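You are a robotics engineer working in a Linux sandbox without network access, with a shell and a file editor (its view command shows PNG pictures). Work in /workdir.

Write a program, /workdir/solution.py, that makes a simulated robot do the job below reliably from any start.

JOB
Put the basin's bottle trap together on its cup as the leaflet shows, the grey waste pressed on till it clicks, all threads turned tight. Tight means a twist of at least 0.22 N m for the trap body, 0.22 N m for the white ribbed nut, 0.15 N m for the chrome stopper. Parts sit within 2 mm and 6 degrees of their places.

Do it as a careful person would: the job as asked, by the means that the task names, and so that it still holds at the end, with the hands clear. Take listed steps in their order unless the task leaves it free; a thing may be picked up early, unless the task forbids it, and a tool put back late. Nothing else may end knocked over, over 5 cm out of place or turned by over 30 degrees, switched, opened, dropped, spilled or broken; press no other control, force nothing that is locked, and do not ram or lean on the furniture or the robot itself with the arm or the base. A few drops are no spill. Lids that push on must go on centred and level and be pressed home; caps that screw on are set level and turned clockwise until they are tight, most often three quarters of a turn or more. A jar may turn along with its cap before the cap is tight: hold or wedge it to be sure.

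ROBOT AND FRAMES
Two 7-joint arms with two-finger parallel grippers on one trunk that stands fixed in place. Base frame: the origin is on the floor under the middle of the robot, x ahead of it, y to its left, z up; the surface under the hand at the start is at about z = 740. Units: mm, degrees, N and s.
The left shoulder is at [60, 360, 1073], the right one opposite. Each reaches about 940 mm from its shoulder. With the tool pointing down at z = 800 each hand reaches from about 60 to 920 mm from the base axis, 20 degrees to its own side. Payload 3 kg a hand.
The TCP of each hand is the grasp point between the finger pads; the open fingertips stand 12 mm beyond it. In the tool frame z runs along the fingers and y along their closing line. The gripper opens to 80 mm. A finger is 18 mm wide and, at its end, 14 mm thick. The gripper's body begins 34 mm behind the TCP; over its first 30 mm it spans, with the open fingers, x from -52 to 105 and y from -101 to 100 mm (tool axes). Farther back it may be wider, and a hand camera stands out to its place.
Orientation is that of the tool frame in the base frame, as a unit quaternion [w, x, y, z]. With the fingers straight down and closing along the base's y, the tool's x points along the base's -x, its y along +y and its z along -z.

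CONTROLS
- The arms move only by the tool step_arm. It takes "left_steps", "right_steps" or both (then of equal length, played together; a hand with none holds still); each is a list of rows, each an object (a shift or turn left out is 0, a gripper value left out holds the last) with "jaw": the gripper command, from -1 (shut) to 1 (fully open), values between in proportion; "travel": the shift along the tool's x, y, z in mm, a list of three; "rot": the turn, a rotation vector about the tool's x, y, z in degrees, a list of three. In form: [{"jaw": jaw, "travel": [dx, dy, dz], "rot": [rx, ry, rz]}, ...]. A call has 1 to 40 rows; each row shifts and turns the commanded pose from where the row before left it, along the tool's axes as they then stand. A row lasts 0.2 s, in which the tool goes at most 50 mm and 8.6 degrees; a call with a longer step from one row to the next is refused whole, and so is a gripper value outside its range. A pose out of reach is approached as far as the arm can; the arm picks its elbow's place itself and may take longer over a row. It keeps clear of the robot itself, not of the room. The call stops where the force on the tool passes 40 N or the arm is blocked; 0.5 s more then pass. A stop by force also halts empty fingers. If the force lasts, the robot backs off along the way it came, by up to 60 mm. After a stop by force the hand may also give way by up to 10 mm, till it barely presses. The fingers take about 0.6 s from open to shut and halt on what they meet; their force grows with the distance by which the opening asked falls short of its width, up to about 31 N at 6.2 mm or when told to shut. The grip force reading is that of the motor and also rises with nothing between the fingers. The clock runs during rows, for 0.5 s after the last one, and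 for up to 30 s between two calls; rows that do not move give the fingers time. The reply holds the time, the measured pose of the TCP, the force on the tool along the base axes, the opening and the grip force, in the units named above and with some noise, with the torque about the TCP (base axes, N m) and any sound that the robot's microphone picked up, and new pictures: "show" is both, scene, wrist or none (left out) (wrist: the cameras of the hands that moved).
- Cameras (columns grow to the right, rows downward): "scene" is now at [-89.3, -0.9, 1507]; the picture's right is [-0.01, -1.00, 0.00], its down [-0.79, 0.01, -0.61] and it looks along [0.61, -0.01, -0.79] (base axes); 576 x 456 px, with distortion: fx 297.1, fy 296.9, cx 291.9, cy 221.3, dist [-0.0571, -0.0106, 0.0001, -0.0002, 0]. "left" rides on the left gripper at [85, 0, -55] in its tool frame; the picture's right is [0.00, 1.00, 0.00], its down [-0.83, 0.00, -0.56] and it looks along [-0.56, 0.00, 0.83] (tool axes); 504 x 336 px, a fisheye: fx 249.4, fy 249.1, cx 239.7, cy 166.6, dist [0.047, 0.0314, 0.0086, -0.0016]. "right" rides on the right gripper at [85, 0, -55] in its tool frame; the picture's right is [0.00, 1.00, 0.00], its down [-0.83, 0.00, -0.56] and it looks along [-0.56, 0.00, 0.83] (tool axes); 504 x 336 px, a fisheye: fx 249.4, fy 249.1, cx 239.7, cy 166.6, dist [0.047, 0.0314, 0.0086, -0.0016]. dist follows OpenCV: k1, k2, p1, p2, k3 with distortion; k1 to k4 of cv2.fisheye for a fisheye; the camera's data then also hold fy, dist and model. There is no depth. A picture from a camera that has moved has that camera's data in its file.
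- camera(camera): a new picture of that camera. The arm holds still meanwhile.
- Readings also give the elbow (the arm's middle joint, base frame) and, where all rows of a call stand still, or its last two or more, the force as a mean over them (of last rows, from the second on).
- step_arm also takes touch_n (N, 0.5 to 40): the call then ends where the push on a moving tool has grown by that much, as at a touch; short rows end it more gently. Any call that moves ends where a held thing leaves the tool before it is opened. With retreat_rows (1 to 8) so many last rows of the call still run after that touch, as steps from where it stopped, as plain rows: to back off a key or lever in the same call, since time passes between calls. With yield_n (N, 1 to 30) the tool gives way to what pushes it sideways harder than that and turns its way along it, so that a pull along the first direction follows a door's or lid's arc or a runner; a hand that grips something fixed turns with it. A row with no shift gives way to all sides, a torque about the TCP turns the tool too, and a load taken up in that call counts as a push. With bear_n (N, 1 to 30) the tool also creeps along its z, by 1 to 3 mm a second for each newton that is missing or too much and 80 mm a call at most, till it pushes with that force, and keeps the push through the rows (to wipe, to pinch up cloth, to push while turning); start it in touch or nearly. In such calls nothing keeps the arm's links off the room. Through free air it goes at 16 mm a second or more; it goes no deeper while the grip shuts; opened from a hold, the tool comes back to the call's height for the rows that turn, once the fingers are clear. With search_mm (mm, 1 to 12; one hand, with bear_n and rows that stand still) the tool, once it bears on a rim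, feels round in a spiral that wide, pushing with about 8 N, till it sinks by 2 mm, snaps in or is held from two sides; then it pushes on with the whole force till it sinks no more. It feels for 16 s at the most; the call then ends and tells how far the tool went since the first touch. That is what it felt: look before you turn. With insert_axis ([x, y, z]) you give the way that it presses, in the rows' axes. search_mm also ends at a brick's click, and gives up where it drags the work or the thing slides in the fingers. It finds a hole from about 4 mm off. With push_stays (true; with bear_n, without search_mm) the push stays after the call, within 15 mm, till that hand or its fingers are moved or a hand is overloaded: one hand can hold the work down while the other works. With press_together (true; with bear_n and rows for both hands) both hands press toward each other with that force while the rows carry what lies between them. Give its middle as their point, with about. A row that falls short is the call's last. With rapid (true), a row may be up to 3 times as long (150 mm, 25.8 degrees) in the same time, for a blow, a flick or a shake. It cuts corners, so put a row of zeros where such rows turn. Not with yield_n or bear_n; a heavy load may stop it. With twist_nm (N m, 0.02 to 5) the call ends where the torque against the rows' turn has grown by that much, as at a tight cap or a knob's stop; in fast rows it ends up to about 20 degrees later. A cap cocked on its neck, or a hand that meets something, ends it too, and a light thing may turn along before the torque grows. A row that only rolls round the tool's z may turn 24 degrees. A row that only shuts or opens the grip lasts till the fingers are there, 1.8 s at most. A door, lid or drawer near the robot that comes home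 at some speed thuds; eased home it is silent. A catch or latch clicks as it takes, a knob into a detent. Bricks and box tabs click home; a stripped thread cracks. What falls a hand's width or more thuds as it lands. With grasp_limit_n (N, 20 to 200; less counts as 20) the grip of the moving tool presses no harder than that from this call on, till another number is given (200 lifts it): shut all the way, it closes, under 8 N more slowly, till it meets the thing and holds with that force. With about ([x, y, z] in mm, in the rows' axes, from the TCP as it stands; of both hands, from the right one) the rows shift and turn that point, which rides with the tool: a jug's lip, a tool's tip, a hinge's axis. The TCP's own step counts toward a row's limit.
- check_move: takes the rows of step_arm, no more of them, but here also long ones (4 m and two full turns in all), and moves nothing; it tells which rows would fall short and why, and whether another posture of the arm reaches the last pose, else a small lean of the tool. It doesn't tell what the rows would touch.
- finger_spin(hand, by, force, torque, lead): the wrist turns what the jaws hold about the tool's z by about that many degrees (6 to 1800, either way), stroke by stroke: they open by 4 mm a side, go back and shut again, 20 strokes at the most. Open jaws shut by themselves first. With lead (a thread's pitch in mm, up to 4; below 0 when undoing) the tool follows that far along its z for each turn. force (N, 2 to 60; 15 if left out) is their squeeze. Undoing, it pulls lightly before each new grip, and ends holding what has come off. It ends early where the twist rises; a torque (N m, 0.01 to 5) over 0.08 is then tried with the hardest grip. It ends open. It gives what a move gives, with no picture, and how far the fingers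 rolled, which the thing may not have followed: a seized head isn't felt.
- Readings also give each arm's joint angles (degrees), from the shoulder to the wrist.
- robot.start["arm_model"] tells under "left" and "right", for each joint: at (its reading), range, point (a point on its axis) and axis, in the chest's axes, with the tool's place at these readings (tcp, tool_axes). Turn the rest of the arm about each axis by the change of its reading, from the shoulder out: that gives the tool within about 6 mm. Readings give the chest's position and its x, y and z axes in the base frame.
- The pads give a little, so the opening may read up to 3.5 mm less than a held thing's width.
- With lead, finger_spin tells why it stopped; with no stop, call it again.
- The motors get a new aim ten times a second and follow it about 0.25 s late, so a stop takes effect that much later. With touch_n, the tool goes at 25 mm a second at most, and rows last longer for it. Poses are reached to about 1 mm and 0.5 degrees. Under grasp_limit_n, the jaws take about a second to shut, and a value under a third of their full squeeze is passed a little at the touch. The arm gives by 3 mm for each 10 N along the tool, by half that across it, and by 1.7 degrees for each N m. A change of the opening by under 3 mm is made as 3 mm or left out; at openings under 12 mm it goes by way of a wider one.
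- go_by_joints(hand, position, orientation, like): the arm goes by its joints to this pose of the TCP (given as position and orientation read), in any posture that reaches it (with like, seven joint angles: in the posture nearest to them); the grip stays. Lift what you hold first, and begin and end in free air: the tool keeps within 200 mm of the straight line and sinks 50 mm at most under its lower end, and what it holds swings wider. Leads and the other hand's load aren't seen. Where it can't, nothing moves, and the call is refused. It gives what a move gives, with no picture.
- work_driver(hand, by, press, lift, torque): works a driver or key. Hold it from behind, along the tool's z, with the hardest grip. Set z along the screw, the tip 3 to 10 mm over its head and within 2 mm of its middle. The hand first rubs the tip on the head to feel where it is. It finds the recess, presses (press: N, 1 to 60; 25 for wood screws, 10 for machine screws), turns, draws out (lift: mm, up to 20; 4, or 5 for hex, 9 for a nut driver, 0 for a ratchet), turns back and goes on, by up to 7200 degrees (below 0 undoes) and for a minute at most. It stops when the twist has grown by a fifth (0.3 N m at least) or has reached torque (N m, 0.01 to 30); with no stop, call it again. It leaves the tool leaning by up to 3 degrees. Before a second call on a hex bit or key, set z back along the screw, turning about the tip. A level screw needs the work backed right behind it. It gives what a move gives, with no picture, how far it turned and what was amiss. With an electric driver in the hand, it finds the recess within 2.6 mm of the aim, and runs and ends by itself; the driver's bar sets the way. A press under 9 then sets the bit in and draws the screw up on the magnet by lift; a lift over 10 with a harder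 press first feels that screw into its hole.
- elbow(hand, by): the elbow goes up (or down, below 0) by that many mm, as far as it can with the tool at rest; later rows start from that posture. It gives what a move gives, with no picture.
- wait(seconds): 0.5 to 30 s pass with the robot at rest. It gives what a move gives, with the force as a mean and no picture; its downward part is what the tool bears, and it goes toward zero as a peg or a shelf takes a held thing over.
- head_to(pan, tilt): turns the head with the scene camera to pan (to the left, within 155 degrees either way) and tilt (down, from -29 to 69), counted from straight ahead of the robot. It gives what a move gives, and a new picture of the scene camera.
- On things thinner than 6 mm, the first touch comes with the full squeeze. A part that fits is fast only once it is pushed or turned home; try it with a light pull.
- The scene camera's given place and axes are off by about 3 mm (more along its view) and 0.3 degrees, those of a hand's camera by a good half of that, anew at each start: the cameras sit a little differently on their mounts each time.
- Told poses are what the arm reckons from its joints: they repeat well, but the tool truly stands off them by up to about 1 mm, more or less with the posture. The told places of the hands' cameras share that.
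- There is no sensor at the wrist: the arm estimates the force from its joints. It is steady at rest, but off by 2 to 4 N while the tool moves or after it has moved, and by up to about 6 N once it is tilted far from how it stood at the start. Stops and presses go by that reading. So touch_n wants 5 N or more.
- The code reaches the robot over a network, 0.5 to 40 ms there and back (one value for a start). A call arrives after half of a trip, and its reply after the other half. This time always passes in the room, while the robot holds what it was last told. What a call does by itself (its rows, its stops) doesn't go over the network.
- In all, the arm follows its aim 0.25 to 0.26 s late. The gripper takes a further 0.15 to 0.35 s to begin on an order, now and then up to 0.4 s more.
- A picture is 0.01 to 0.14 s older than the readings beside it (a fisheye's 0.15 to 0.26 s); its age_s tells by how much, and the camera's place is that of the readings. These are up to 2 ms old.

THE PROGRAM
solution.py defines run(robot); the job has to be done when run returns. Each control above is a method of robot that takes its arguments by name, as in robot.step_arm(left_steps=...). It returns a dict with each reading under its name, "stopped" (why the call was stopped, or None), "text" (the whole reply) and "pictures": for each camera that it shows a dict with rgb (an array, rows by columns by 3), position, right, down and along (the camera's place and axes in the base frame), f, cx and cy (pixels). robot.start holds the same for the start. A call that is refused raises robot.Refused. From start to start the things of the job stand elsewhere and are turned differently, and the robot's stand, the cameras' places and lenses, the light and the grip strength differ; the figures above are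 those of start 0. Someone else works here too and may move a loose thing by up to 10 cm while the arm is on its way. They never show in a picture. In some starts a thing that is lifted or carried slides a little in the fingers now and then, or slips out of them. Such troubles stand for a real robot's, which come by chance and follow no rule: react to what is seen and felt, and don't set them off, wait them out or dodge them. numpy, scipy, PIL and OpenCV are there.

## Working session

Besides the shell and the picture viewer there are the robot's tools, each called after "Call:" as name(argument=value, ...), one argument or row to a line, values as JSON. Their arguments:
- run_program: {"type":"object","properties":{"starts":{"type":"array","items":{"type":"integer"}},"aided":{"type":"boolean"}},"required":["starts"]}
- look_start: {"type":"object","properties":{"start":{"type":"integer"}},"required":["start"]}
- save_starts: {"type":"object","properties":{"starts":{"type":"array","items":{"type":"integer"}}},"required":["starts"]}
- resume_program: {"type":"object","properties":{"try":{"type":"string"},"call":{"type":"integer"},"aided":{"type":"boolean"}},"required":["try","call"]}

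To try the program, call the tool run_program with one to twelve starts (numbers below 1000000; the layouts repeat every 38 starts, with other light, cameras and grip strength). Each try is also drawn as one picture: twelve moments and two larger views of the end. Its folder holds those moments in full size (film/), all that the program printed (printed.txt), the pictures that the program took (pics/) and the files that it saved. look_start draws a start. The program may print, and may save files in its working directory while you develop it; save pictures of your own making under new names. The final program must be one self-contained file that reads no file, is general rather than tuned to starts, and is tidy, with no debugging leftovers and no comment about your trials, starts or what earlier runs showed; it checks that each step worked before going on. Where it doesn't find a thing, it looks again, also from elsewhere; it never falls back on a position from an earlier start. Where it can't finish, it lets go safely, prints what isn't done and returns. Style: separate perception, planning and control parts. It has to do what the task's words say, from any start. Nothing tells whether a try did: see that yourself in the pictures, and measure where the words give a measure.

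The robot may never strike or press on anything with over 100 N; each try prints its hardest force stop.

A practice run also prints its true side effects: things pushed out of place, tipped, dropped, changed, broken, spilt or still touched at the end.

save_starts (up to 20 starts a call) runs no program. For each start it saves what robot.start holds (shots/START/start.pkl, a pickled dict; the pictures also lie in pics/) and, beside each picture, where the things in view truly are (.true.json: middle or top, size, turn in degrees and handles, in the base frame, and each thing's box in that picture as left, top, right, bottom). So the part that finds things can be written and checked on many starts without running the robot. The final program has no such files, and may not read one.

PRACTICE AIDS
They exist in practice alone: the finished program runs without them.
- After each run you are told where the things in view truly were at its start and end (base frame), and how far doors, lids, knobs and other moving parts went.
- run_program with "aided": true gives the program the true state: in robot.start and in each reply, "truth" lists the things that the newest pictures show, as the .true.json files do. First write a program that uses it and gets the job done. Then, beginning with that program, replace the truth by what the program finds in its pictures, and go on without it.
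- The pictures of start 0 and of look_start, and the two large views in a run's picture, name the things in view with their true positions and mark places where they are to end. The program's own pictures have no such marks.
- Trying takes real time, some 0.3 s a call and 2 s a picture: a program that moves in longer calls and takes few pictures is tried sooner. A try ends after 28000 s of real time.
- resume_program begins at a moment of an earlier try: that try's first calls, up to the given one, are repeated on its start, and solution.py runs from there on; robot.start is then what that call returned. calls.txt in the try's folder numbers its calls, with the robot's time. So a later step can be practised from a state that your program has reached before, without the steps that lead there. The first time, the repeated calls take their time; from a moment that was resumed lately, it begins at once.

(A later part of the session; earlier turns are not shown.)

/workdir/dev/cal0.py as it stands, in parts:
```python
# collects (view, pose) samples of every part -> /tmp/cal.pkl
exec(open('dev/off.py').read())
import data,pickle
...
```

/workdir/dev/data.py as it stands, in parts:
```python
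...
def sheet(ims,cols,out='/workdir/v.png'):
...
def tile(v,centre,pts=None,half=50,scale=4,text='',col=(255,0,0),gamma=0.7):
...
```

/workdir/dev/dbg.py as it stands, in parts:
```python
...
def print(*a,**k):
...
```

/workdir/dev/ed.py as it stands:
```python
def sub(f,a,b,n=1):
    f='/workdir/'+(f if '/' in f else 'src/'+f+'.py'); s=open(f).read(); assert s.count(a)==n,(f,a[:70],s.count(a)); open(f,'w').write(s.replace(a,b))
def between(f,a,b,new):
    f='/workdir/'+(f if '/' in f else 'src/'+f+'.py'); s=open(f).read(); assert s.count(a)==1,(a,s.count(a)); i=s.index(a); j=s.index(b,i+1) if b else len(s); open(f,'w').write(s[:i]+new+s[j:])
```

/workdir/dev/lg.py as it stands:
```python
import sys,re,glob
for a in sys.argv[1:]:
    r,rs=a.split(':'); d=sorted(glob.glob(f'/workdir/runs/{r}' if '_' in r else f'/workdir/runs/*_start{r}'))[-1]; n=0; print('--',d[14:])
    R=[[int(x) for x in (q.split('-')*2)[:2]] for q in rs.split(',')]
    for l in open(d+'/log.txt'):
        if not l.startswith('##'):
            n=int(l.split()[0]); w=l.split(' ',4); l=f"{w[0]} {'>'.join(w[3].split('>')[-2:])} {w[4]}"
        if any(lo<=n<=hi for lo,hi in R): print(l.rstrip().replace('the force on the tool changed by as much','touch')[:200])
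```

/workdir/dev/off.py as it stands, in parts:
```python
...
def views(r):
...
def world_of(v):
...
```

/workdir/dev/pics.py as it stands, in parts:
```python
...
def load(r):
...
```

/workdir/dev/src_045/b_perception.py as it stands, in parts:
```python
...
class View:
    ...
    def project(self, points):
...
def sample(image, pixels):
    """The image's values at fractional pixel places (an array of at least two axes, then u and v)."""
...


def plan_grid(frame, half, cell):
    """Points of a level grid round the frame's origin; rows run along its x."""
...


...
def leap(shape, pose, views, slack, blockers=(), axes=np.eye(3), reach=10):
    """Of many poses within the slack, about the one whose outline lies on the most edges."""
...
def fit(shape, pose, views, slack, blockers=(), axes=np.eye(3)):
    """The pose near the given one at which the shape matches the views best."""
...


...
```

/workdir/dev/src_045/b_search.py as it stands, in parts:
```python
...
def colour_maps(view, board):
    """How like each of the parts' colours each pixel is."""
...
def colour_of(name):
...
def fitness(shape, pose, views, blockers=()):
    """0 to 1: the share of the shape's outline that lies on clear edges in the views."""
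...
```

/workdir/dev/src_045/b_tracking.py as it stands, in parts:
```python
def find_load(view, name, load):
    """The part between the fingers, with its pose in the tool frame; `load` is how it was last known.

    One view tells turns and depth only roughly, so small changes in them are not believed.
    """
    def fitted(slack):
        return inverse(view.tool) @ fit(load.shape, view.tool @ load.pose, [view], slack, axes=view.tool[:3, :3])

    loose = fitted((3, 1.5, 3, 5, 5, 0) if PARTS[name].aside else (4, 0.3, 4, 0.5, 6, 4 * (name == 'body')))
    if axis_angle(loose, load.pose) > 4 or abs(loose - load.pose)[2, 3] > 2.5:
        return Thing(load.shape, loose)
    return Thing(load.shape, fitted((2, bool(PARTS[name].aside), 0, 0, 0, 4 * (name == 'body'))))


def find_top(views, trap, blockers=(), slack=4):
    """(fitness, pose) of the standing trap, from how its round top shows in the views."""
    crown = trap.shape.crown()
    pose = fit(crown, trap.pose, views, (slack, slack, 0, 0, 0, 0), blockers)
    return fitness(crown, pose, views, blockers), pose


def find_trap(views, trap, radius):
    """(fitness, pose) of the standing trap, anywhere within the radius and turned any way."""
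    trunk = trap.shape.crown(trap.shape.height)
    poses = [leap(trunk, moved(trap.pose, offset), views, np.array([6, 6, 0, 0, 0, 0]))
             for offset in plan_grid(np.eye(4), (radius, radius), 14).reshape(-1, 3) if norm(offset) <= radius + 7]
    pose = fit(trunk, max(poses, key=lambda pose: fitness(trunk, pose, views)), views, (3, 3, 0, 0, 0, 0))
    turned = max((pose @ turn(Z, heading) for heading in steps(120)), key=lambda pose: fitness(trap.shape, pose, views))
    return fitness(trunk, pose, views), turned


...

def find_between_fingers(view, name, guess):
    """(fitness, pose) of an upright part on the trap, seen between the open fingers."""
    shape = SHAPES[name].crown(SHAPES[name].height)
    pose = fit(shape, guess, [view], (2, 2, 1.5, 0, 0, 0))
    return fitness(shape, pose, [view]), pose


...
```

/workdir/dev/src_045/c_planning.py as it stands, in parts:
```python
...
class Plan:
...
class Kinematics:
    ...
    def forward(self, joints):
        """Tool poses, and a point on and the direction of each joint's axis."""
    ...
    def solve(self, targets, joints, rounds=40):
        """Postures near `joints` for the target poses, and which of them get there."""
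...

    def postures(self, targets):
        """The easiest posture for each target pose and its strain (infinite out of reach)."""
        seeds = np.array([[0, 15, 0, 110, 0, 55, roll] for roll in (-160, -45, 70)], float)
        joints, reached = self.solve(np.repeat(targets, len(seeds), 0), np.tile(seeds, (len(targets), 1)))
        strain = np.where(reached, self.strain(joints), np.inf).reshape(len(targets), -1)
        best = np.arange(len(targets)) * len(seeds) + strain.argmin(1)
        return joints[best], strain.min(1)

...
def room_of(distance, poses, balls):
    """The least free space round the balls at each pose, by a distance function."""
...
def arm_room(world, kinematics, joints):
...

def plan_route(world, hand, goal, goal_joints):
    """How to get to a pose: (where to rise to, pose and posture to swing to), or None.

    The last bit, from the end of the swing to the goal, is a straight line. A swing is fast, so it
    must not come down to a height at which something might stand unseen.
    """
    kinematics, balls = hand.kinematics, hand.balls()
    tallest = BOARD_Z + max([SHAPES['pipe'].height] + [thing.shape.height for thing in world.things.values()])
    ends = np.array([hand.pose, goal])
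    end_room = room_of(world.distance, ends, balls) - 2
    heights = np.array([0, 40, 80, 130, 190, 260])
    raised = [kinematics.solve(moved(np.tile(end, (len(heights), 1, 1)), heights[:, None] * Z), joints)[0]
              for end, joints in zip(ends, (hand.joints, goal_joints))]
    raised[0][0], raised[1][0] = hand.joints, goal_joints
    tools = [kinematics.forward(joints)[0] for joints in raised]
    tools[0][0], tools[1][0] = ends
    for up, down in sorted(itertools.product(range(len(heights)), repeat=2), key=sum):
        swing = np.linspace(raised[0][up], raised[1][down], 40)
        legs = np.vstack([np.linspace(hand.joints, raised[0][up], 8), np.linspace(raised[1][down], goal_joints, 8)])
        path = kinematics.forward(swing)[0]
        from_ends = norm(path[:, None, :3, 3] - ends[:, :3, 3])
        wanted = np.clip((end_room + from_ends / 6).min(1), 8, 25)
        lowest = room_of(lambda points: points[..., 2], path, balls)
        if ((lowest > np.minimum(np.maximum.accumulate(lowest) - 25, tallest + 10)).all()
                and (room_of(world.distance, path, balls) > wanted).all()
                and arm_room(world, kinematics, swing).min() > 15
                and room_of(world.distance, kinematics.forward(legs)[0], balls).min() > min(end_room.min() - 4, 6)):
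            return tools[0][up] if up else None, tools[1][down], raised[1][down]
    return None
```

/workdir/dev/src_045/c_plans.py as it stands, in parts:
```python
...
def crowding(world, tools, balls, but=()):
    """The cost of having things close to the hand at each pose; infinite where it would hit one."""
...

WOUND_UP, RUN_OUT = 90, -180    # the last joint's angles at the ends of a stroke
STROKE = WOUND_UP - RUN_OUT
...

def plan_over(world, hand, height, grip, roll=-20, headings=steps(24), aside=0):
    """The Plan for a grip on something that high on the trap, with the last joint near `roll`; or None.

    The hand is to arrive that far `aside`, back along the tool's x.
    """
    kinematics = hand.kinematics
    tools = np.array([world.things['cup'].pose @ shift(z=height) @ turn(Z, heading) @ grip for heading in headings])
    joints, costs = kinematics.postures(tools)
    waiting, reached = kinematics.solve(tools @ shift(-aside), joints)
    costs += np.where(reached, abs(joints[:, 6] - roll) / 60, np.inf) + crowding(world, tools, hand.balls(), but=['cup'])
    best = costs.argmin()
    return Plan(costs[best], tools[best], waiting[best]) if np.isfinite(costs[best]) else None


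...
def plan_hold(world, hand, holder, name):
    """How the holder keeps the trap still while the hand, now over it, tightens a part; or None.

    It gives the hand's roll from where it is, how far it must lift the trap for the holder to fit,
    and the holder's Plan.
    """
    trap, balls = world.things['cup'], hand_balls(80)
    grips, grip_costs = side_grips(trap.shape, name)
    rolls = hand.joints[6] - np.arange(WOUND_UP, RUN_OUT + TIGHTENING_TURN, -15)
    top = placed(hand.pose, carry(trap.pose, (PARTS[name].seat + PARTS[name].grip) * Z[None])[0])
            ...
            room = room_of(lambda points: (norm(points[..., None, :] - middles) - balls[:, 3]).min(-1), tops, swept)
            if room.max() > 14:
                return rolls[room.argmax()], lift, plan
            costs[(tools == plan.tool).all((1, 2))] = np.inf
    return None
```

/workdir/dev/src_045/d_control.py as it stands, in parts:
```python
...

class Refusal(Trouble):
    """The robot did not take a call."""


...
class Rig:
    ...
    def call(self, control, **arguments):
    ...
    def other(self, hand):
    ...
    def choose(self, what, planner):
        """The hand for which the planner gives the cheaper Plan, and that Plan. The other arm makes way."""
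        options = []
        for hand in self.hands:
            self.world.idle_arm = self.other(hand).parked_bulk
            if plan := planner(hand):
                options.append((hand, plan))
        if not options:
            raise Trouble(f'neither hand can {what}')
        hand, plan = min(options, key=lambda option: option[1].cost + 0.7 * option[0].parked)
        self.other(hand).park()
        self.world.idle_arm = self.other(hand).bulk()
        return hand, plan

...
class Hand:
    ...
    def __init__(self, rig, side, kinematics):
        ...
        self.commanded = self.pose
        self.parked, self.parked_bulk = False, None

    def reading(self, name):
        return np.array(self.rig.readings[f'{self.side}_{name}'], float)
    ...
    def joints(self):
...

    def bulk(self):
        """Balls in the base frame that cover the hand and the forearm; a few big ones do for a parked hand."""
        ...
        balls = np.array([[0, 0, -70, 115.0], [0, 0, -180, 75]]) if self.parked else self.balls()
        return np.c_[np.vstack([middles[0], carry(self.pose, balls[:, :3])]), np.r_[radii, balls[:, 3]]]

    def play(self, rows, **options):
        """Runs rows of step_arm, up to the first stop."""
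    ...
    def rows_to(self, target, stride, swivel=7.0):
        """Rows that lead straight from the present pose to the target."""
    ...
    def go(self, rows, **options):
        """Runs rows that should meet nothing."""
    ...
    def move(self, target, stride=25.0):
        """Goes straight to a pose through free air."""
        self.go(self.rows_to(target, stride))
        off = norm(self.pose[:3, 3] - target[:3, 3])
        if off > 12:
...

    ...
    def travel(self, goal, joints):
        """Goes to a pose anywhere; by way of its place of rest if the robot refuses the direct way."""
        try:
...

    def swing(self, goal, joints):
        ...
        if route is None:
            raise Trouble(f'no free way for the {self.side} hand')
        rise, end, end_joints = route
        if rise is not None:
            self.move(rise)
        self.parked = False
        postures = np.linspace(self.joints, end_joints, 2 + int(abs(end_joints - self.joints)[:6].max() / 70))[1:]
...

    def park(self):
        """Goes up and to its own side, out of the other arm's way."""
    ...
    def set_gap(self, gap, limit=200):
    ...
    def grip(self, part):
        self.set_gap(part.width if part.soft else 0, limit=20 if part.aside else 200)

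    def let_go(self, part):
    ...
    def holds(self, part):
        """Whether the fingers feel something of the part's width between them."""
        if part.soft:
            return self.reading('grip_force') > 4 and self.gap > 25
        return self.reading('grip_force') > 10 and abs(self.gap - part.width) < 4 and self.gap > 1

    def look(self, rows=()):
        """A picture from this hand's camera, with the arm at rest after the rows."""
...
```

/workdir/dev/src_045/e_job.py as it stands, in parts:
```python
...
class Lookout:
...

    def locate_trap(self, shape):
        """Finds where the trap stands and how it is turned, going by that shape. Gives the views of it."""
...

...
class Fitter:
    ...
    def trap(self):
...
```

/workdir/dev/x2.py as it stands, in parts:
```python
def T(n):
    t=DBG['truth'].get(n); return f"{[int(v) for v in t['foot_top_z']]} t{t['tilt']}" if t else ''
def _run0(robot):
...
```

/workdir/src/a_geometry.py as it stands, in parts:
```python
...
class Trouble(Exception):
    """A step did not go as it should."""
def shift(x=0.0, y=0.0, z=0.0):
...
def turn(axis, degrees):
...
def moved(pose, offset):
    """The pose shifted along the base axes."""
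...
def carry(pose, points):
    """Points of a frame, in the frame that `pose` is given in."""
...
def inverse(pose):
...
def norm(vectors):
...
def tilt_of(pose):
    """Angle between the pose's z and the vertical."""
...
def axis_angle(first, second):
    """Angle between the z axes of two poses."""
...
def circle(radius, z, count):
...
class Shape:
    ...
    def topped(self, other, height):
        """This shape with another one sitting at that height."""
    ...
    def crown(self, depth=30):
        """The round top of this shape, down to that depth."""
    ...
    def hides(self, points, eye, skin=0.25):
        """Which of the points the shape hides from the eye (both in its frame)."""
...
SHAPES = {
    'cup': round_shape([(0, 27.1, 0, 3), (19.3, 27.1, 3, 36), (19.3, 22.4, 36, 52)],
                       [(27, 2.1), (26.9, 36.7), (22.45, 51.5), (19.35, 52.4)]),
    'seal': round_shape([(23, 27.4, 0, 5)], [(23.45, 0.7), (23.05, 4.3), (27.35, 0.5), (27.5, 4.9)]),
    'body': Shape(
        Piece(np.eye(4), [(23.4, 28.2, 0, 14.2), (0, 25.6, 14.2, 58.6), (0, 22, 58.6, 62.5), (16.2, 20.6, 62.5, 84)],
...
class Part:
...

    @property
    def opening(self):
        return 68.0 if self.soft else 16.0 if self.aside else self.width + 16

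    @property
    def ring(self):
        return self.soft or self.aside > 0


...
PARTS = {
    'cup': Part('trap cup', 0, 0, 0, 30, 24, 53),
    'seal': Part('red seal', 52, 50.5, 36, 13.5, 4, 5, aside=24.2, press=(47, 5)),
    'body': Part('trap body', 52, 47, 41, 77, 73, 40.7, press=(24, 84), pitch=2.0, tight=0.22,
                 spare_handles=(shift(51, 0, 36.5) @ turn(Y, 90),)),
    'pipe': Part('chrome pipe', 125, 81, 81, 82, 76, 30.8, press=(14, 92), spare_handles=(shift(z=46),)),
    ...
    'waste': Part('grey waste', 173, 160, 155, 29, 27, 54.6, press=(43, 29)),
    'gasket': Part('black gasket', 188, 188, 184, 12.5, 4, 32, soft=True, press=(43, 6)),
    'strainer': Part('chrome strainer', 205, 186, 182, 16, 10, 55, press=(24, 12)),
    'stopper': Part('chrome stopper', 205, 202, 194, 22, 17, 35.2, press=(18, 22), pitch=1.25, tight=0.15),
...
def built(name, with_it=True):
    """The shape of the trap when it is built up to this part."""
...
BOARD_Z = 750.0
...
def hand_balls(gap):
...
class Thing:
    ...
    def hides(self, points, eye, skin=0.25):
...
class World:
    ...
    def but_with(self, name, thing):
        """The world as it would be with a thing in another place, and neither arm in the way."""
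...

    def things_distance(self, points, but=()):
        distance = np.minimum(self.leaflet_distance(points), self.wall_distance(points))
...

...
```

Call:
run_program(
  starts=[12,7,18,4],
  aided=true,
)

```text
start 12: the program ran to its end; ended at 169 s after 94 calls; force stops 0; side effects: none; picture: runs/046_start12/film.png
truly, at the start (base frame, mm): trap cup middle [550.0, 117.0, 776.0], turned 42.0 degrees; red seal middle [456.0, 295.0, 760.0], turned -80.0 degrees; chrome pipe middle [551.0, -168.0, 796.0], turned -117.0 degrees; blue washer middle [436.0, 55.0, 754.0], turned 78.0 degrees; black gasket middle [663.0, -86.0, 761.0], turned -80.0 degrees; chrome strainer middle [650.0, 21.0, 756.0], turned -27.0 degrees; trap body middle [561.0, 499.0, 771.0], turned 48.0 degrees; white ribbed nut middle [597.0, 270.0, 761.0], turned -179.0 degrees; grey waste middle [470.0, -92.0, 775.0], turned -112.0 degrees; chrome stopper middle [424.0, 172.0, 762.0], turned -132.0 degrees; trap parts board middle [550.0, 159.0, 749.0], turned -80.0 degrees; trap leaflet middle [887.0, 166.0, 873.0], turned -67.0 degrees
truly, at the end (base frame, mm): trap cup middle [550.0, 117.0, 776.0], turned 42.0 degrees; red seal middle [456.0, 295.0, 760.0], turned -80.0 degrees; chrome pipe middle [551.0, -168.0, 796.0], turned -117.0 degrees; blue washer middle [436.0, 55.0, 754.0], turned 78.0 degrees; black gasket middle [662.0, -86.0, 761.0], turned -83.0 degrees; chrome strainer middle [650.0, 21.0, 756.0], turned -27.0 degrees; trap body middle [561.0, 499.0, 771.0], turned 48.0 degrees; white ribbed nut middle [597.0, 270.0, 761.0], turned -179.0 degrees; grey waste middle [470.0, -92.0, 775.0], turned -112.0 degrees; chrome stopper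 middle [424.0, 172.0, 762.0], turned -132.0 degrees; trap parts board middle [550.0, 159.0, 749.0], turned -80.0 degrees; trap leaflet middle [887.0, 166.0, 873.0], turned -67.0 degrees
steps 56.0/0.0 52.2/1.4 46.5/1.1 43.1/2.1 39.1/3.5 36.5/4.8 36.5/4.7 | up [813, 819] t0 | swung [1137, 1143] t0 1150.0 36.5 3.9
rows 39.9/2.9 39.9/3.2 | up [814, 820] t0 | swung [1137, 1144] t0 1150.0 39.9 2.7
limit 39.3/3.1 39.3/3.2 | up [813, 819] t0 | swung [1137, 1143] t0 1150.0 39.3 2.7
calls 94 pictures 23 cpu 21

start 7: the program ran to its end; ended at 171 s after 96 calls; force stops 0; side effects: none; picture: runs/046_start7/film.png
truly, at the start (base frame, mm): trap cup middle [659.0, -43.0, 776.0], turned 99.0 degrees; red seal middle [604.0, 65.0, 760.0], turned -91.0 degrees; chrome pipe middle [632.0, -239.0, 796.0], turned -38.0 degrees; blue washer middle [730.0, -45.0, 754.0], turned 66.0 degrees; black gasket middle [736.0, -347.0, 761.0], turned -91.0 degrees; chrome strainer middle [827.0, -280.0, 747.0], turned 143.0 degrees; trap body middle [641.0, 236.0, 774.0], turned -29.0 degrees; white ribbed nut middle [526.0, 75.0, 759.0], turned -91.0 degrees; grey waste middle [558.0, -378.0, 775.0], turned -87.0 degrees; chrome stopper middle [570.0, -200.0, 762.0], turned 30.0 degrees
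truly, at the end (base frame, mm): trap cup middle [659.0, -43.0, 776.0], turned 99.0 degrees; red seal middle [604.0, 65.0, 760.0], turned -91.0 degrees; chrome pipe middle [632.0, -239.0, 796.0], turned -38.0 degrees; blue washer middle [730.0, -45.0, 754.0], turned 66.0 degrees; black gasket middle [735.0, -348.0, 761.0], turned -95.0 degrees; chrome strainer middle [827.0, -280.0, 747.0], turned 143.0 degrees; trap body middle [641.0, 236.0, 774.0], turned -29.0 degrees; white ribbed nut middle [526.0, 75.0, 759.0], turned -91.0 degrees; grey waste middle [558.0, -378.0, 775.0], turned -87.0 degrees; chrome stopper middle [570.0, -200.0, 762.0], turned 30.0 degrees; trap parts board middle [671.0, -86.0, 749.0], turned -91.0 degrees; trap leaflet middle [1058.0, -41.0, 873.0], turned -73.0 degrees
steps 55.9/0.0 52.3/0.7 39.8/0.1 44.2/2.3 38.7/2.9 35.9/4.2! 35.9/3.7 | up [813, 819] t0 | swung [1137, 1143] t0 1150.0 35.9 3.8
rows 39.3/2.9 39.3/2.5 | up [813, 819] t0 | swung [1137, 1144] t0 1150.0 39.3 2.1
limit 39.5/2.8 39.5/3.0 | up [813, 819] t0 | swung [1137, 1143] t0 1150.0 39.5 2.3
calls 96 pictures 23 cpu 21

start 18: the program ran to its end; ended at 170 s after 96 calls; force stops 0; side effects: none; picture: runs/046_start18/film.png
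truly, at the start (base frame, mm): trap cup middle [630.0, 103.0, 776.0], turned -154.0 degrees; red seal middle [537.0, 177.0, 760.0], turned -90.0 degrees; chrome pipe middle [731.0, -165.0, 796.0], turned 159.0 degrees; blue washer middle [686.0, -68.0, 754.0], turned 12.0 degrees; black gasket middle [677.0, -233.0, 761.0], turned -90.0 degrees; chrome strainer middle [627.0, 191.0, 756.0], turned 51.0 degrees; trap body middle [527.0, 348.0, 774.0], turned 152.0 degrees; white ribbed nut middle [487.0, 49.0, 761.0], turned -69.0 degrees; grey waste middle [524.0, -203.0, 775.0], turned 89.0 degrees; chrome stopper middle [729.0, 274.0, 762.0], turned -37.0 degrees; trap parts board middle [607.0, 27.0, 749.0], turned -90.0 degrees
truly, at the end (base frame, mm): trap cup middle [630.0, 103.0, 776.0], turned -154.0 degrees; red seal middle [537.0, 177.0, 760.0], turned -90.0 degrees; chrome pipe middle [731.0, -165.0, 796.0], turned 159.0 degrees; blue washer middle [686.0, -68.0, 754.0], turned 12.0 degrees; black gasket middle [675.0, -232.0, 761.0], turned -92.0 degrees; chrome strainer middle [627.0, 191.0, 756.0], turned 51.0 degrees; trap body middle [527.0, 348.0, 774.0], turned 152.0 degrees; white ribbed nut middle [487.0, 49.0, 761.0], turned -69.0 degrees; grey waste middle [524.0, -203.0, 775.0], turned 89.0 degrees; chrome stopper middle [729.0, 274.0, 762.0], turned -37.0 degrees; trap parts board middle [607.0, 27.0, 749.0], turned -90.0 degrees; trap leaflet middle [906.0, -20.0, 873.0], turned -93.0 degrees
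steps 55.9/0.0 52.4/0.9 47.5/1.2 44.1/1.3 40.0/2.9 37.2/3.7 37.2/3.2 | up [813, 819] t0 | swung [1137, 1143] t0 1150.0 37.2 3.8
rows 40.6/2.3 40.6/2.5 | up [812, 818] t0 | swung [1137, 1143] t0 1150.0 40.6 2.4
limit 40.0/2.7 40.0/2.2 | up [813, 819] t0 | swung [1137, 1143] t0 1150.0 40.0 2.7
calls 96 pictures 23 cpu 20

start 4: the program ran to its end; ended at 82 s after 45 calls; force stops 0; side effects: trap gasket is still touched; picture: runs/046_start4/film.png
truly, at the start (base frame, mm): trap cup middle [612.0, 92.0, 776.0], turned -123.0 degrees; red seal middle [517.0, 219.0, 760.0], turned -83.0 degrees; chrome pipe middle [778.0, -32.0, 786.0], turned 78.0 degrees; blue washer middle [743.0, 82.0, 754.0], turned -72.0 degrees; black gasket middle [708.0, -170.0, 761.0], turned -83.0 degrees; chrome strainer middle [464.0, 30.0, 753.0], turned -9.0 degrees; trap body middle [581.0, 321.0, 775.0], turned 101.0 degrees; white ribbed nut middle [437.0, 396.0, 757.0], turned 26.0 degrees; grey waste middle [550.0, -187.0, 775.0], turned 150.0 degrees; chrome stopper middle [666.0, -11.0, 762.0], turned -123.0 degrees; trap parts board middle [606.0, 79.0, 749.0], turned -83.0 degrees
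truly, at the end (base frame, mm): trap cup middle [612.0, 92.0, 776.0], turned -123.0 degrees; red seal middle [517.0, 219.0, 760.0], turned -83.0 degrees; chrome pipe middle [778.0, -32.0, 786.0], turned 78.0 degrees; blue washer middle [743.0, 82.0, 754.0], turned -72.0 degrees; black gasket middle [591.0, -301.0, 1054.0], turned -96.0 degrees; chrome strainer middle [464.0, 30.0, 753.0], turned -9.0 degrees; trap body middle [581.0, 321.0, 775.0], turned 101.0 degrees; white ribbed nut middle [437.0, 397.0, 757.0], turned 26.0 degrees; grey waste middle [550.0, -187.0, 775.0], turned 150.0 degrees; chrome stopper middle [666.0, -11.0, 762.0], turned -123.0 degrees
Traceback (most recent call last):
  File "solution.py", line 2078, in run
    _run0(robot)
    ~~~~~^^^^^^^
  File "solution.py", line 2110, in _run0
    h=F.pick('gasket'); a=T('gasket'); h.swing(*plan_rest(F.world,h)); h.look()
                                       ~~~~~~~^^^^^^^^^^^^^^^^^^^^^^^
  File "solution.py", line 1529, in swing
    self.unhindered(reply)
    ~~~~~~~~~~~~~~~^^^^^^^
  File "solution.py", line 1457, in unhindered
    raise Trouble(f"the {self.side} hand was stopped: {reply['stopped']}")
<run_path>.Trouble: the right hand was stopped: stopped (right hand): the held thing left the tool; the commanded pose is now the measured one

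calls 45 pictures 12 cpu 17
```

```bash
cd /workdir && python dev/lg.py 4:34-45 | cut -c1-170
```

```text
-- 046_start4
34 pick>move r [708.0 -169.9 806.6] F[0.0 0.4 0.0] Tz-0.05 g68.0/0 q-4
35 pick>feel r [708.0 -170.2 771.4] F[0.6 1.1 0.7] Tz0.1 g68.0/0 q-4
36 pick>take_hold r [708.0 -170.2 771.4] F[0.3 0.8 0.8] Tz0.06 g56.1/0 q-4
37 pick>take_hold r [708.0 -170.2 771.6] F[-0.2 0.9 1.3] Tz0.04 g52.4/1 q-4
38 pick>take_hold r [708.0 -170.2 771.6] F[-0.1 0.9 0.9] Tz0.03 g46.9/1 q-4
39 pick>take_hold r [708.0 -170.3 771.6] F[-0.1 0.9 1.0] Tz0.04 g43.5/2 q-4
40 pick>take_hold r [708.0 -170.3 771.6] F[-0.1 0.9 1.1] Tz0.03 g39.4/3 q-4
41 pick>take_hold r [708.0 -170.3 771.6] F[-0.1 0.9 0.9] Tz0.04 g36.0/5 q-4
42 pick>take_hold r [708.0 -170.3 771.6] F[-0.1 0.8 1.0] Tz0.04 g36.0/5 q-4 STOP the held thing left the tool; the comman
43 pick>look r [707.9 -170.3 826.4] F[0.0 0.3 0.9] Tz-0.07 g36.0/5 q-4 |gasket [709, -170] z[813, 819] t0 y-85 |cup [612, 92] z[750, 802] t0 y-123
44 _run0>swing r [590.8 -301.3 1065.2] F[-0.3 0.4 0.0] Tz-0.07 g36.0/4 q-4
45 _run0>swing r [590.5 -301.3 1064.9] F[-1.4 0.3 0.6] Tz-0.04 g36.0/5 q-4 STOP the held thing left the tool; the comman
```

```bash
cd /workdir && export OMP_NUM_THREADS=1 OPENBLAS_NUM_THREADS=1 && grep -h HEARD runs/04*/log.txt | awk '{print $3, $4}' | sed 's/ .*>\([a-z_]*>[a-z_]*>[a-z_]*\)$/ \1/' > /tmp/h1; grep -ho "HEARD [a-z, ]*" runs/04*/log.txt > /tmp/h2; paste /tmp/h1 /tmp/h2 | sort | uniq -c
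PYTHONPATH=dev python - <<'E'
from ed import sub,between
# ---- parts
sub('a_geometry',"12.5, 4, 32, soft=True","12.5, 4, 40, soft=True")
sub('a_geometry',"'chrome strainer', 205, 186, 182","'chrome strainer', 205, 183, 182")
sub('a_geometry','''    def things_distance(self''','''    def headroom(self, points):
        """How far points are above anything that may stand under them, seen or not."""
        tops = np.full(points.shape[:-1], SHAPES['pipe'].height)
        if trap := self.things.get('cup'):
            tops = np.maximum(tops, trap.shape.height * (norm((points - trap.middle)[..., :2]) < 110))
        return points[..., 2] - BOARD_Z - tops

    def things_distance(self''')
# ---- planning
sub('c_planning','''    def postures(self''','''    def reserve(self, joints):
        """How far the last joint lets the tool roll on in the sense that tightens a thread."""
        last = joints[..., 6]
        return self.high[6] - last if self.axes[6] @ self.tool[:3, 2] > 0 else last - self.low[6]

    def postures(self''')
between('c_planning',"def plan_route(",None,'''def ways_out(kinematics, pose, joints):
    """(length, pose, posture) for the ends of some straight ways up or back from a pose."""
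    ways = [(0, 0), (40, 0), (80, 0), (130, 0), (190, 0), (260, 0), (150, 100)]
    back = -X
    if tilt_of(pose) < 115:
        ways, back = ways + [(0, 70), (20, 140), (80, 140)], -pose[:3, 2]
    offsets = np.array(ways) @ [Z, back]
    postures = kinematics.solve(moved(np.tile(pose, (len(ways), 1, 1)), offsets), joints)[0]
    return [(0, pose, joints), *zip(norm(offsets)[1:], kinematics.forward(postures[1:])[0], postures[1:])]


def plan_route(world, hand, goal, goal_joints):
    """How to get to a pose: (pose to swing from, pose and posture to swing to), or None.

    The bits before and after the swing are straight lines. A swing is fast, so it must not come
    down to a height at which something might stand unseen.
    """
    kinematics, balls = hand.kinematics, hand.balls()
    ends = np.array([hand.pose, goal])
    end_room = room_of(world.distance, ends, balls) - 2

    def free_ways(pose, joints):
        return [way for way in ways_out(kinematics, pose, joints) if not way[0] or min(end_room.min() - 4, 6)
                < room_of(world.distance, kinematics.forward(np.linspace(joints, way[2], 8))[0], balls).min()]

    pairs = itertools.product(free_ways(hand.pose, hand.joints), free_ways(goal, goal_joints))
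    for (_, start, start_joints), (_, end, end_joints) in sorted(pairs, key=lambda pair: pair[0][0] + pair[1][0]):
        swing = np.linspace(start_joints, end_joints, 40)
        path = kinematics.forward(swing)[0]
        from_ends = norm(path[:, None, :3, 3] - ends[:, :3, 3])
        wanted = np.clip((end_room + from_ends / 6).min(1), 8, 25)
        lowest = room_of(lambda points: points[..., 2], path, balls)
        sunk = np.maximum.accumulate(lowest) - lowest
        if (((sunk < 25) | (room_of(world.headroom, path, balls) > 10)).all()
                and (room_of(world.distance, path, balls) > wanted).all()
                and arm_room(world, kinematics, swing).min() > 15):
            return start, end, end_joints
    return None


def can_reach(world, hand, plan):
    """Whether the hand has a free way to where it waits for a Plan."""
    return plan_route(world, hand, hand.kinematics.forward(plan.joints[None])[0][0], plan.joints) is not None
''')
sub('c_plans',"WOUND_UP, RUN_OUT = 90, -180    # the last joint's angles at the ends of a stroke","WOUND_UP, MIDWAY, RUN_OUT = 299, 164, 29      # the last joint's reserve in the course of a stroke")
sub('c_plans',"grip, roll=-20, headings","grip, reserve=MIDWAY, headings")
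sub('c_plans',"with the last joint near `roll`; or None.","with about that reserve to roll on; or None.")
sub('c_plans',"""    costs += np.where(reached, abs(joints[:, 6] - roll) / 60, np.inf) + crowding(world, tools, hand.balls(), but=['cup'])
""","""    costs += np.where(reached, abs(kinematics.reserve(joints) - reserve) / 60, np.inf)
    costs += crowding(world, tools, hand.balls(), but=['cup'])
""")
sub('c_plans',"rolls = hand.joints[6] - np.arange","rolls = hand.reserve - np.arange")
sub('c_plans',"""    trap, balls = world.things['cup'], hand_balls(80)
    grips, grip_costs""","""    trap, balls = world.things['cup'], hand_balls(80)
    world, shared = world.but_with('cup', trap), copy.copy(world)
    grips, grip_costs""")
sub('c_plans',"""            if room.max() > 14:
""","""            shared.idle_arm = hand.bulk(rolls[room.argmax()])
            if room.max() > 14 and can_reach(shared, holder, plan):
""")
# ---- control
sub('d_control','''class Refusal(Trouble):
    """The robot did not take a call."""
''','''DESCENT = 9.0             # the longest row on the way down, so that a stop by force comes in time


class Refusal(Trouble):
    """A move was not begun."""
''')
between('d_control',"        options = []\n","        self.other(hand).park()",'''        options = []
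        for hand in self.hands:
            self.world.idle_arm = self.other(hand).parked_bulk
            if plan := planner(hand):
                detour = not can_reach(self.world, hand, plan)
                options.append((plan.cost + 0.7 * hand.parked + 4 * hand.setbacks + 40 * detour, hand, plan))
        if not options:
            raise Trouble(f'neither hand can {what}')
        _, hand, plan = min(options, key=lambda option: option[0])
''')
sub('d_control',"        self.parked, self.parked_bulk = False, None\n","        self.parked, self.parked_bulk = False, None\n        self.setbacks = 0         # how often it has failed with the present part\n")
sub('d_control','''    @property
    def gap(self):''','''    @property
    def reserve(self):
        return self.kinematics.reserve(self.joints)

    @property
    def gap(self):''')
sub('d_control',"    def bulk(self):","    def bulk(self, roll=0):")
sub('d_control',"""        return np.c_[np.vstack([middles[0], carry(self.pose, balls[:, :3])]), np.r_[radii, balls[:, 3]]]""",
"""        middles = np.vstack([middles[0], carry(self.pose @ turn(Z, roll), balls[:, :3])])
        return np.c_[middles, np.r_[radii, balls[:, 3]]]""")
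sub('d_control','''        self.go(self.rows_to(target, stride))
        off''','''        way = (target - self.commanded)[:3, 3]
        self.go(self.rows_to(target, min(stride, DESCENT) if way[2] < -0.3 * norm(way) else stride))
        off''')
sub('d_control',"by way of its place of rest if the robot refuses the direct way.","by way of its place of rest if there is no direct way.")
sub('d_control',"raise Trouble(f'no free way for the {self.side} hand')","raise Refusal(f'there is no free way for the {self.side} hand')")
sub('d_control','''        rise, end, end_joints = route
        if rise is not None:
            self.move(rise)
''','''        start, end, end_joints = route
        if not np.allclose(start, self.pose):
            self.move(start)
''')
sub('d_control','''        self.set_gap(part.width if part.soft else 0, limit=20 if part.aside else 200)
''','''        if part.soft:
            self.play([{'jaw': gap / 40 - 1} for gap in part.width + np.arange(16.0, -1, -4)] + [{}] * 3)
        else:
            self.set_gap(0, limit=20 if part.aside else 200)
''')
sub('d_control',"self.reading('grip_force') > 4 and self.gap > 25","self.reading('grip_force') > 1 and self.gap > 25")
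# ---- tracking
between('b_tracking',"    loose = fitted(","def find_top(",'''    by_wall, spin = bool(PARTS[name].aside), 4 * (name == 'body')
    loose = fitted((4, 0.3, 4, 2 if by_wall else 0.5, 6, spin))
    if axis_angle(loose, load.pose) > 3 or abs(loose - load.pose)[2, 3] > 1.6:
        return Thing(load.shape, loose)
    return Thing(load.shape, fitted((2, 0.3 * by_wall, 0, 0, 0, spin)))


''')
between('b_tracking',"def find_trap(","def find_between_fingers(",'''def find_trap(views, shapes, guess, radius):
    """(fitness, pose) of the standing trap in any of these shapes, within the radius and turned any way."""
    offsets = [offset for offset in plan_grid(np.eye(4), (radius, radius), 14).reshape(-1, 3) if norm(offset) < radius + 7]
    found = []
    for trunk in (shape.crown(shape.height) for shape in shapes):
        poses = [leap(trunk, moved(guess, offset), views, np.array([6, 6, 0, 0, 0, 0])) for offset in offsets]
        pose = fit(trunk, max(poses, key=lambda pose: fitness(trunk, pose, views)), views, (3, 3, 0, 0, 0, 0))
        found.append((fitness(trunk, pose, views), pose))
    score, pose = max(found, key=lambda entry: entry[0])
    return score, max((pose @ turn(Z, heading) for heading in steps(120)), key=lambda pose: fitness(shapes[-1], pose, views))


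def find_on_trap(views, trap, name):
    """(score, pose in the trap's frame) of a part that has been put on it, anywhere on its way home."""
    part, shape = PARTS[name], SHAPES[name]
    found = [(0.0, shift(z=part.seat))]
    for height in np.arange(part.seat, part.meets + 4, 4):
        pose = fit(shape, trap.pose @ shift(z=height), views, (1, 1, 2.5, 4, 4, 0), [trap])
        if (pose - trap.pose)[2, 3] > part.seat - 2.5:
            found.append((fitness(shape.crown(), pose, views, [trap]), inverse(trap.pose) @ pose))
    return max(found, key=lambda entry: entry[0])


def find_ring_on_trap(views, board, trap, name):
    """The same for a ring, which may also hang askew on the trap or lie across its top."""
    part, shape = PARTS[name], SHAPES[name]
    core = circle(np.mean(shape.pieces[0].tubes[0][:2]), shape.height / 2, 24)
    colours = [colour_maps(view, board)[colour_of(name)] for view in views]

    def showing(poses):
        """The share of the ring that shows in its colour, less the share that shows in another."""
        points = carry(poses, core)
        shown = [~trap.hides(points.reshape(-1, 3), view.eye).reshape(len(poses), -1) for view in views]
        right = [sample(colour, view.project(points)) for view, colour in zip(views, colours)]
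        return np.mean(shown * (2 * np.array(right) - 1), (0, 2))

    levels = np.array([trap.pose @ shift(z=height) for height in np.arange(part.seat, trap.shape.height + 5, 3)])
    askew = np.array([turn(Z, heading) @ shift(aside) @ turn(Y, tilt)
                      for heading in steps(12) for tilt in (0, 10, 20, 30, 45) for aside in (-5, 0, 5, 12)])
    askew = (levels[-8:, None] @ askew).reshape(-1, 4, 4)
    poses = np.array([fit(shape, pose, views, (0.7, 0.7, 2, 0, 0, 0), [trap]) for pose in levels[showing(levels).argsort()[-2:]]]
                     + [fit(shape, pose, views, (2, 2, 2, 5, 5, 0), [trap]) for pose in askew[showing(askew).argsort()[-5:]]])
    scores = np.sqrt(np.maximum(2 * showing(poses), 0)) * [fitness(shape, pose, views, [trap]) for pose in poses]
    best = (scores * np.where(tilt_of(poses) < 0.5, 1.15, 1)).argmax()
    return scores[best], inverse(trap.pose) @ poses[best]


''')
E
cat > dev/t_inspect.py <<'E'
exec(open('dev/off.py').read())
N=list(PARTS)
def on(L,W,n,P):
    T=Thing(built(n,False),P); return find_ring_on_trap(L,W.board,T,n) if PARTS[n].ring else find_on_trap(L,T,n)
for r in sys.argv[1:]:
    V=views(r); L=[v for v in V.values() if 'locate_trap' in v.d['tag']]; out=[]; last=None
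    for a,b in zip(L[::2],L[1::2]):
        n=b.d['part']; W=world_of(b); t0=time.time(); below=built(n,False)
        s0,P=find_trap([a,b],[below,below.topped(SHAPES[n],PARTS[n].lands),built(n)],W.things['cup'].pose,14)
        s,p=on([a,b],W,n,P); t=b.d['truth'].get(n,{}); dt=time.time()-t0
        nx=N[min(N.index(n)+1,9)]; s2,p2=on([a,b],W,nx,P); tz=np.mean(t.get("foot_top_z",0))-750-SHAPES[n].height/2-PARTS[n].seat
        out.append((f'\n  {n} {dt:.1f}s: ' if n!=last else '')+f'{b.n} {s0*100:.0f}/{s*100:.0f}/{s2*100:.0f} z{p[2,3]-PARTS[n].seat:.1f}({tz:.0f}) t{tilt_of(p):.0f}({t.get("tilt")});'); last=n
    print(r[4:],*out)
E
python dev/t_inspect.py 045_start12 045_start19 > /tmp/o1 & python dev/t_inspect.py 045_start18 045_start7 045_start31 > /tmp/o2; wait; cat /tmp/o1 /tmp/o2
```

```text
      1 gasket choose>park>set_gap	HEARD thud, thud
      1 stopper free_hands>free_hand>set_gap	HEARD thud
      1 washer lower>bring_over>align	HEARD thud
      2 waste put_on>press>feel	HEARD snap
start12 
  cup 0.3s: 42 68/58/0 z-0.9(0) t2(0); 
  seal 0.5s: 71 70/106/15 z14.3(14) t0(0); 82 66/98/19 z10.6(11) t0(0); 93 70/37/17 z-0.9(0) t7(0); 109 68/55/22 z-0.3(0) t0(0); 123 74/40/18 z-1.9(0) t5(0); 143 66/59/21 z-0.6(0) t0(0); 157 66/34/18 z-1.2(0) t6(0); 171 67/58/20 z-0.5(0) t0(0); 177 68/51/19 z-0.7(0) t0(0); 195 72/26/19 z-0.4(0) t7(0); 209 68/59/18 z-0.5(0) t0(0); 223 70/30/17 z-0.3(0) t8(0); 233 69/30/19 z-1.8(0) t8(0); 251 67/57/21 z-0.6(0) t0(0); 265 66/20/20 z-0.2(0) t8(0); 271 68/28/18 z-1.2(0) t8(0); 285 70/58/20 z-0.4(0) t0(0); 299 70/22/22 z-0.1(0) t8(0); 
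  body 0.7s: 347 49/75/26 z3.7(4) t0(0); 382 62/74/23 z-0.8(0) t0(0); 411 60/72/22 z-0.8(0) t0(0); 
  pipe 0.9s: 434 59/76/0 z-0.6(0) t0(0); 447 58/74/0 z-0.2(0) t1(0); 
  washer 1.1s: 488 53/0/23 z39.5(-125) t0(0); 516 63/71/29 z-0.1(0) t0(0); 526 64/75/30 z-0.0(0) t0(0); 
  nut 1.2s: 565 58/63/26 z3.2(4) t0(0); 602 59/62/24 z-1.3(0) t1(0); 616 60/66/24 z-1.2(0) t0(0); 636 59/59/27 z-1.3(0) t0(0); 654 60/65/23 z-1.5(0) t0(0); 666 59/60/25 z-1.2(0) t0(0); 680 64/64/23 z-1.0(0) t0(0); 698 53/57/24 z-1.5(0) t0(0); 729 56/68/24 z-1.3(0) t0(0); 
  waste 1.6s: 756 56/68/0 z-0.5(0) t0(0); 773 57/68/0 z-0.5(0) t0(0); 
  gasket 2.0s: 791 54/34/34 z25.0(72) t29(17); 857 59/0/31 z19.6(-194) t0(0); 869 57/0/28 z19.6(-194) t0(0);
start19 
  cup 0.5s: 40 77/80/0 z-0.2(0) t0(0); 
  seal 0.6s: 68 65/85/13 z11.1(10) t30(29); 131 61/101/17 z11.0(10) t29(29); 189 61/103/17 z10.9(10) t29(29);
start18 
  cup 0.3s: 42 66/69/0 z-0.6(0) t0(0); 
  seal 0.5s: 76 67/110/16 z14.5(14) t0(1); 87 72/98/17 z11.1(11) t0(0); 98 75/42/16 z0.2(0) t0(0); 108 74/44/14 z0.1(0) t0(0); 120 74/40/17 z0.1(0) t0(0); 130 70/38/14 z-0.1(0) t0(0); 
  body 0.8s: 179 49/70/23 z4.2(5) t0(0); 220 59/68/20 z-0.5(0) t0(0); 256 70/72/24 z-0.4(0) t0(0); 
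  pipe 0.9s: 287 44/63/0 z-0.6(0) t2(0); 299 45/64/0 z-0.6(0) t2(0); 
  washer 1.1s: 342 48/67/27 z0.9(0) t0(0); 352 49/66/27 z0.7(0) t0(0); 
  nut 1.2s: 390 44/43/15 z5.4(6) t1(0); 434 45/48/16 z-0.6(0) t1(0); 466 45/46/16 z-1.1(0) t0(0); 
  waste 1.3s: 508 47/54/0 z0.2(0) t0(0); 520 56/63/0 z-0.3(0) t0(0); 
  gasket 1.7s: 553 50/90/24 z-0.1(0) t0(0); 565 61/97/27 z-0.2(0) t0(0); 
  strainer 1.7s: 599 57/66/26 z0.2(0) t0(0); 611 58/72/26 z0.3(0) t0(0); 
  stopper 1.7s: 644 26/33/33 z14.5(55) t1(14); 650 29/35/35 z14.4(54) t1(14); 659 9/21/21 z8.6(64) t8(27); 663 11/15/15 z10.6(136) t3(27); 667 8/22/22 z5.6(65) t7(27); 672 9/13/13 z8.8(-204) t4(171); 676 10/14/14 z2.0(-204) t5(171); 680 19/22/22 z11.4(-204) t4(171);
start7 
  cup 0.5s: 43 66/67/0 z-0.7(0) t1(0); 
  seal 0.7s: 69 68/101/15 z14.7(15) t0(0); 84 67/76/14 z10.9(11) t0(0); 95 69/50/20 z0.0(0) t0(0); 105 65/34/14 z-0.4(0) t0(0); 115 69/57/12 z-0.1(0) t0(0); 125 64/56/18 z-0.5(0) t0(0); 
  body 0.8s: 151 69/16/0 z-2.3(-41) t4(0); 190 47/69/21 z4.0(5) t0(0); 229 57/69/16 z0.2(0) t0(0); 267 64/71/23 z-0.3(0) t0(0); 
  pipe 1.0s: 297 64/76/0 z-0.2(0) t1(0); 307 63/77/0 z-0.3(0) t1(0); 
  washer 1.0s: 344 69/81/26 z0.6(0) t0(0); 356 68/83/23 z0.3(0) t0(0); 
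  nut 1.1s: 396 56/55/18 z5.0(6) t0(0); 442 65/53/18 z-0.7(0) t0(0); 488 58/57/19 z-0.8(0) t0(0);
start31 
  cup 0.4s: 42 75/80/0 z-0.1(0) t0(0); 
  seal 0.6s: 68 72/107/14 z14.9(15) t0(0); 79 75/102/12 z11.4(11) t0(0); 94 72/35/11 z-2.1(0) t5(0); 
  body 0.7s: 141 56/76/20 z4.6(5) t0(0); 176 62/74/28 z-0.3(0) t0(0); 206 72/73/18 z0.1(0) t1(0); 
  pipe 0.9s: 236 57/69/0 z-0.6(0) t1(0); 246 62/73/0 z-0.5(0) t1(0); 
  washer 1.0s: 277 61/0/21 z42.0(-125) t0(0); 283 61/0/22 z41.8(-125) t0(0); 289 59/0/21 z42.1(-125) t0(0);
```

```bash
cd /workdir && export OMP_NUM_THREADS=1 OPENBLAS_NUM_THREADS=1 && PYTHONPATH=dev python - <<'E'
from ed import sub,between
sub('b_tracking',"shape.height / 2, 24)","shape.height - 0.7, 24)")
E
python dev/t_inspect.py 045_start12 045_start19 > /tmp/o1 & python dev/t_inspect.py 045_start18 045_start7 045_start31 > /tmp/o2; wait; cat /tmp/o1 /tmp/o2 | grep -E "seal|washer|gasket"
```

```text
  seal 0.7s: 71 70/111/15 z14.3(14) t0(0); 82 66/110/19 z10.6(11) t0(0); 93 70/28/17 z-0.9(0) t7(0); 109 68/51/22 z-0.3(0) t0(0); 123 74/30/18 z-2.0(0) t6(0); 143 66/60/21 z-0.6(0) t0(0); 157 66/29/18 z-1.3(0) t7(0); 171 67/57/20 z-0.4(0) t0(0); 177 68/47/19 z-0.7(0) t0(0); 195 72/16/19 z-0.4(0) t7(0); 209 68/60/18 z-0.6(0) t0(0); 223 70/22/17 z-0.3(0) t8(0); 233 69/27/19 z-1.8(0) t8(0); 251 67/56/21 z-0.6(0) t0(0); 265 66/18/20 z-0.1(0) t17(0); 271 68/24/18 z-1.8(0) t7(0); 285 70/56/20 z-0.5(0) t0(0); 299 70/13/22 z-0.7(0) t6(0); 
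  washer 1.1s: 488 53/0/23 z39.5(-125) t0(0); 516 63/70/29 z-0.1(0) t0(0); 526 64/72/30 z-0.0(0) t0(0); 
  gasket 1.9s: 791 54/35/34 z25.2(72) t30(17); 857 59/0/31 z15.0(-194) t0(0); 869 57/0/28 z12.6(-194) t0(0);
  seal 0.7s: 68 65/95/13 z10.9(10) t30(29); 131 61/104/17 z11.0(10) t29(29); 189 61/107/17 z10.9(10) t30(29);
  seal 0.6s: 76 67/110/16 z14.5(14) t0(1); 87 72/105/17 z11.0(11) t0(0); 98 75/42/16 z0.2(0) t0(0); 108 74/44/14 z0.1(0) t0(0); 120 74/47/17 z-1.5(0) t6(0); 130 70/42/14 z-2.1(0) t6(0); 
  washer 1.3s: 342 48/59/27 z0.9(0) t0(0); 352 49/58/27 z0.7(0) t0(0); 
  gasket 2.0s: 553 50/90/24 z-0.1(0) t0(0); 565 61/93/27 z-0.2(0) t0(0); 
  seal 0.7s: 69 68/101/15 z14.8(15) t0(0); 84 67/93/14 z10.9(11) t0(0); 95 69/49/20 z-0.1(0) t0(0); 105 65/46/14 z-1.8(0) t7(0); 115 69/56/12 z-0.1(0) t0(0); 125 64/56/18 z-0.5(0) t0(0); 
  washer 1.5s: 344 69/79/26 z0.6(0) t0(0); 356 68/80/23 z0.3(0) t0(0); 
  seal 0.7s: 68 72/108/14 z14.9(15) t0(0); 79 75/113/12 z11.4(11) t0(0); 94 72/36/11 z-2.1(0) t5(0); 
  washer 1.4s: 277 61/0/21 z23.5(-125) t0(0); 283 61/0/22 z22.2(-125) t0(0); 289 59/0/21 z21.7(-125) t0(0);
```

```bash
cd /workdir && export OMP_NUM_THREADS=1 OPENBLAS_NUM_THREADS=1 && cat > /tmp/a.py <<'E'
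exec(open('dev/off.py').read())
ims=[]
for r,n in (('045_start12',299),('045_start31',94)):
    V=views(r); L=[v for v in V.values() if v.n<=n][-2:]; W=world_of(L[1]); name='seal'
    s0,P=find_trap(L,[built(name)],W.things['cup'].pose,14); T=Thing(built(name,False),P)
    pts=carry(P@shift(z=36),circle(25.2,4.3,24))
    for v in L:
        c=colour_maps(v,W.board)[colour_of(name)]; sh=~T.hides(pts,v.eye); print(sample(c,v.project(pts)[None])[0][sh])
        ims.append(tile(v,P[:3,3]+38*Z,v.project(pts[sh]),55,3,col=(0,255,0)))
sheet(ims,4)
E
python /tmp/a.py
```

```text
[0.77 0.59 0.51 0.54 0.35 0.5  0.82 0.7  0.2  0.43 0.35 0.28 0.11 0.1 ]
[0.61 0.42 0.21 0.35 0.23 0.05 0.15 0.32 0.38 0.62 0.56 0.49 0.31 0.22]
[0.72 0.65 0.41 0.29 0.11 0.32 0.28 0.22 0.08 0.5  0.55 0.28 0.22 0.05]
[0.48 0.24 0.21 0.48 0.48 0.54 0.65 0.66 0.54 0.94 0.82 0.91 0.87 0.14]
```

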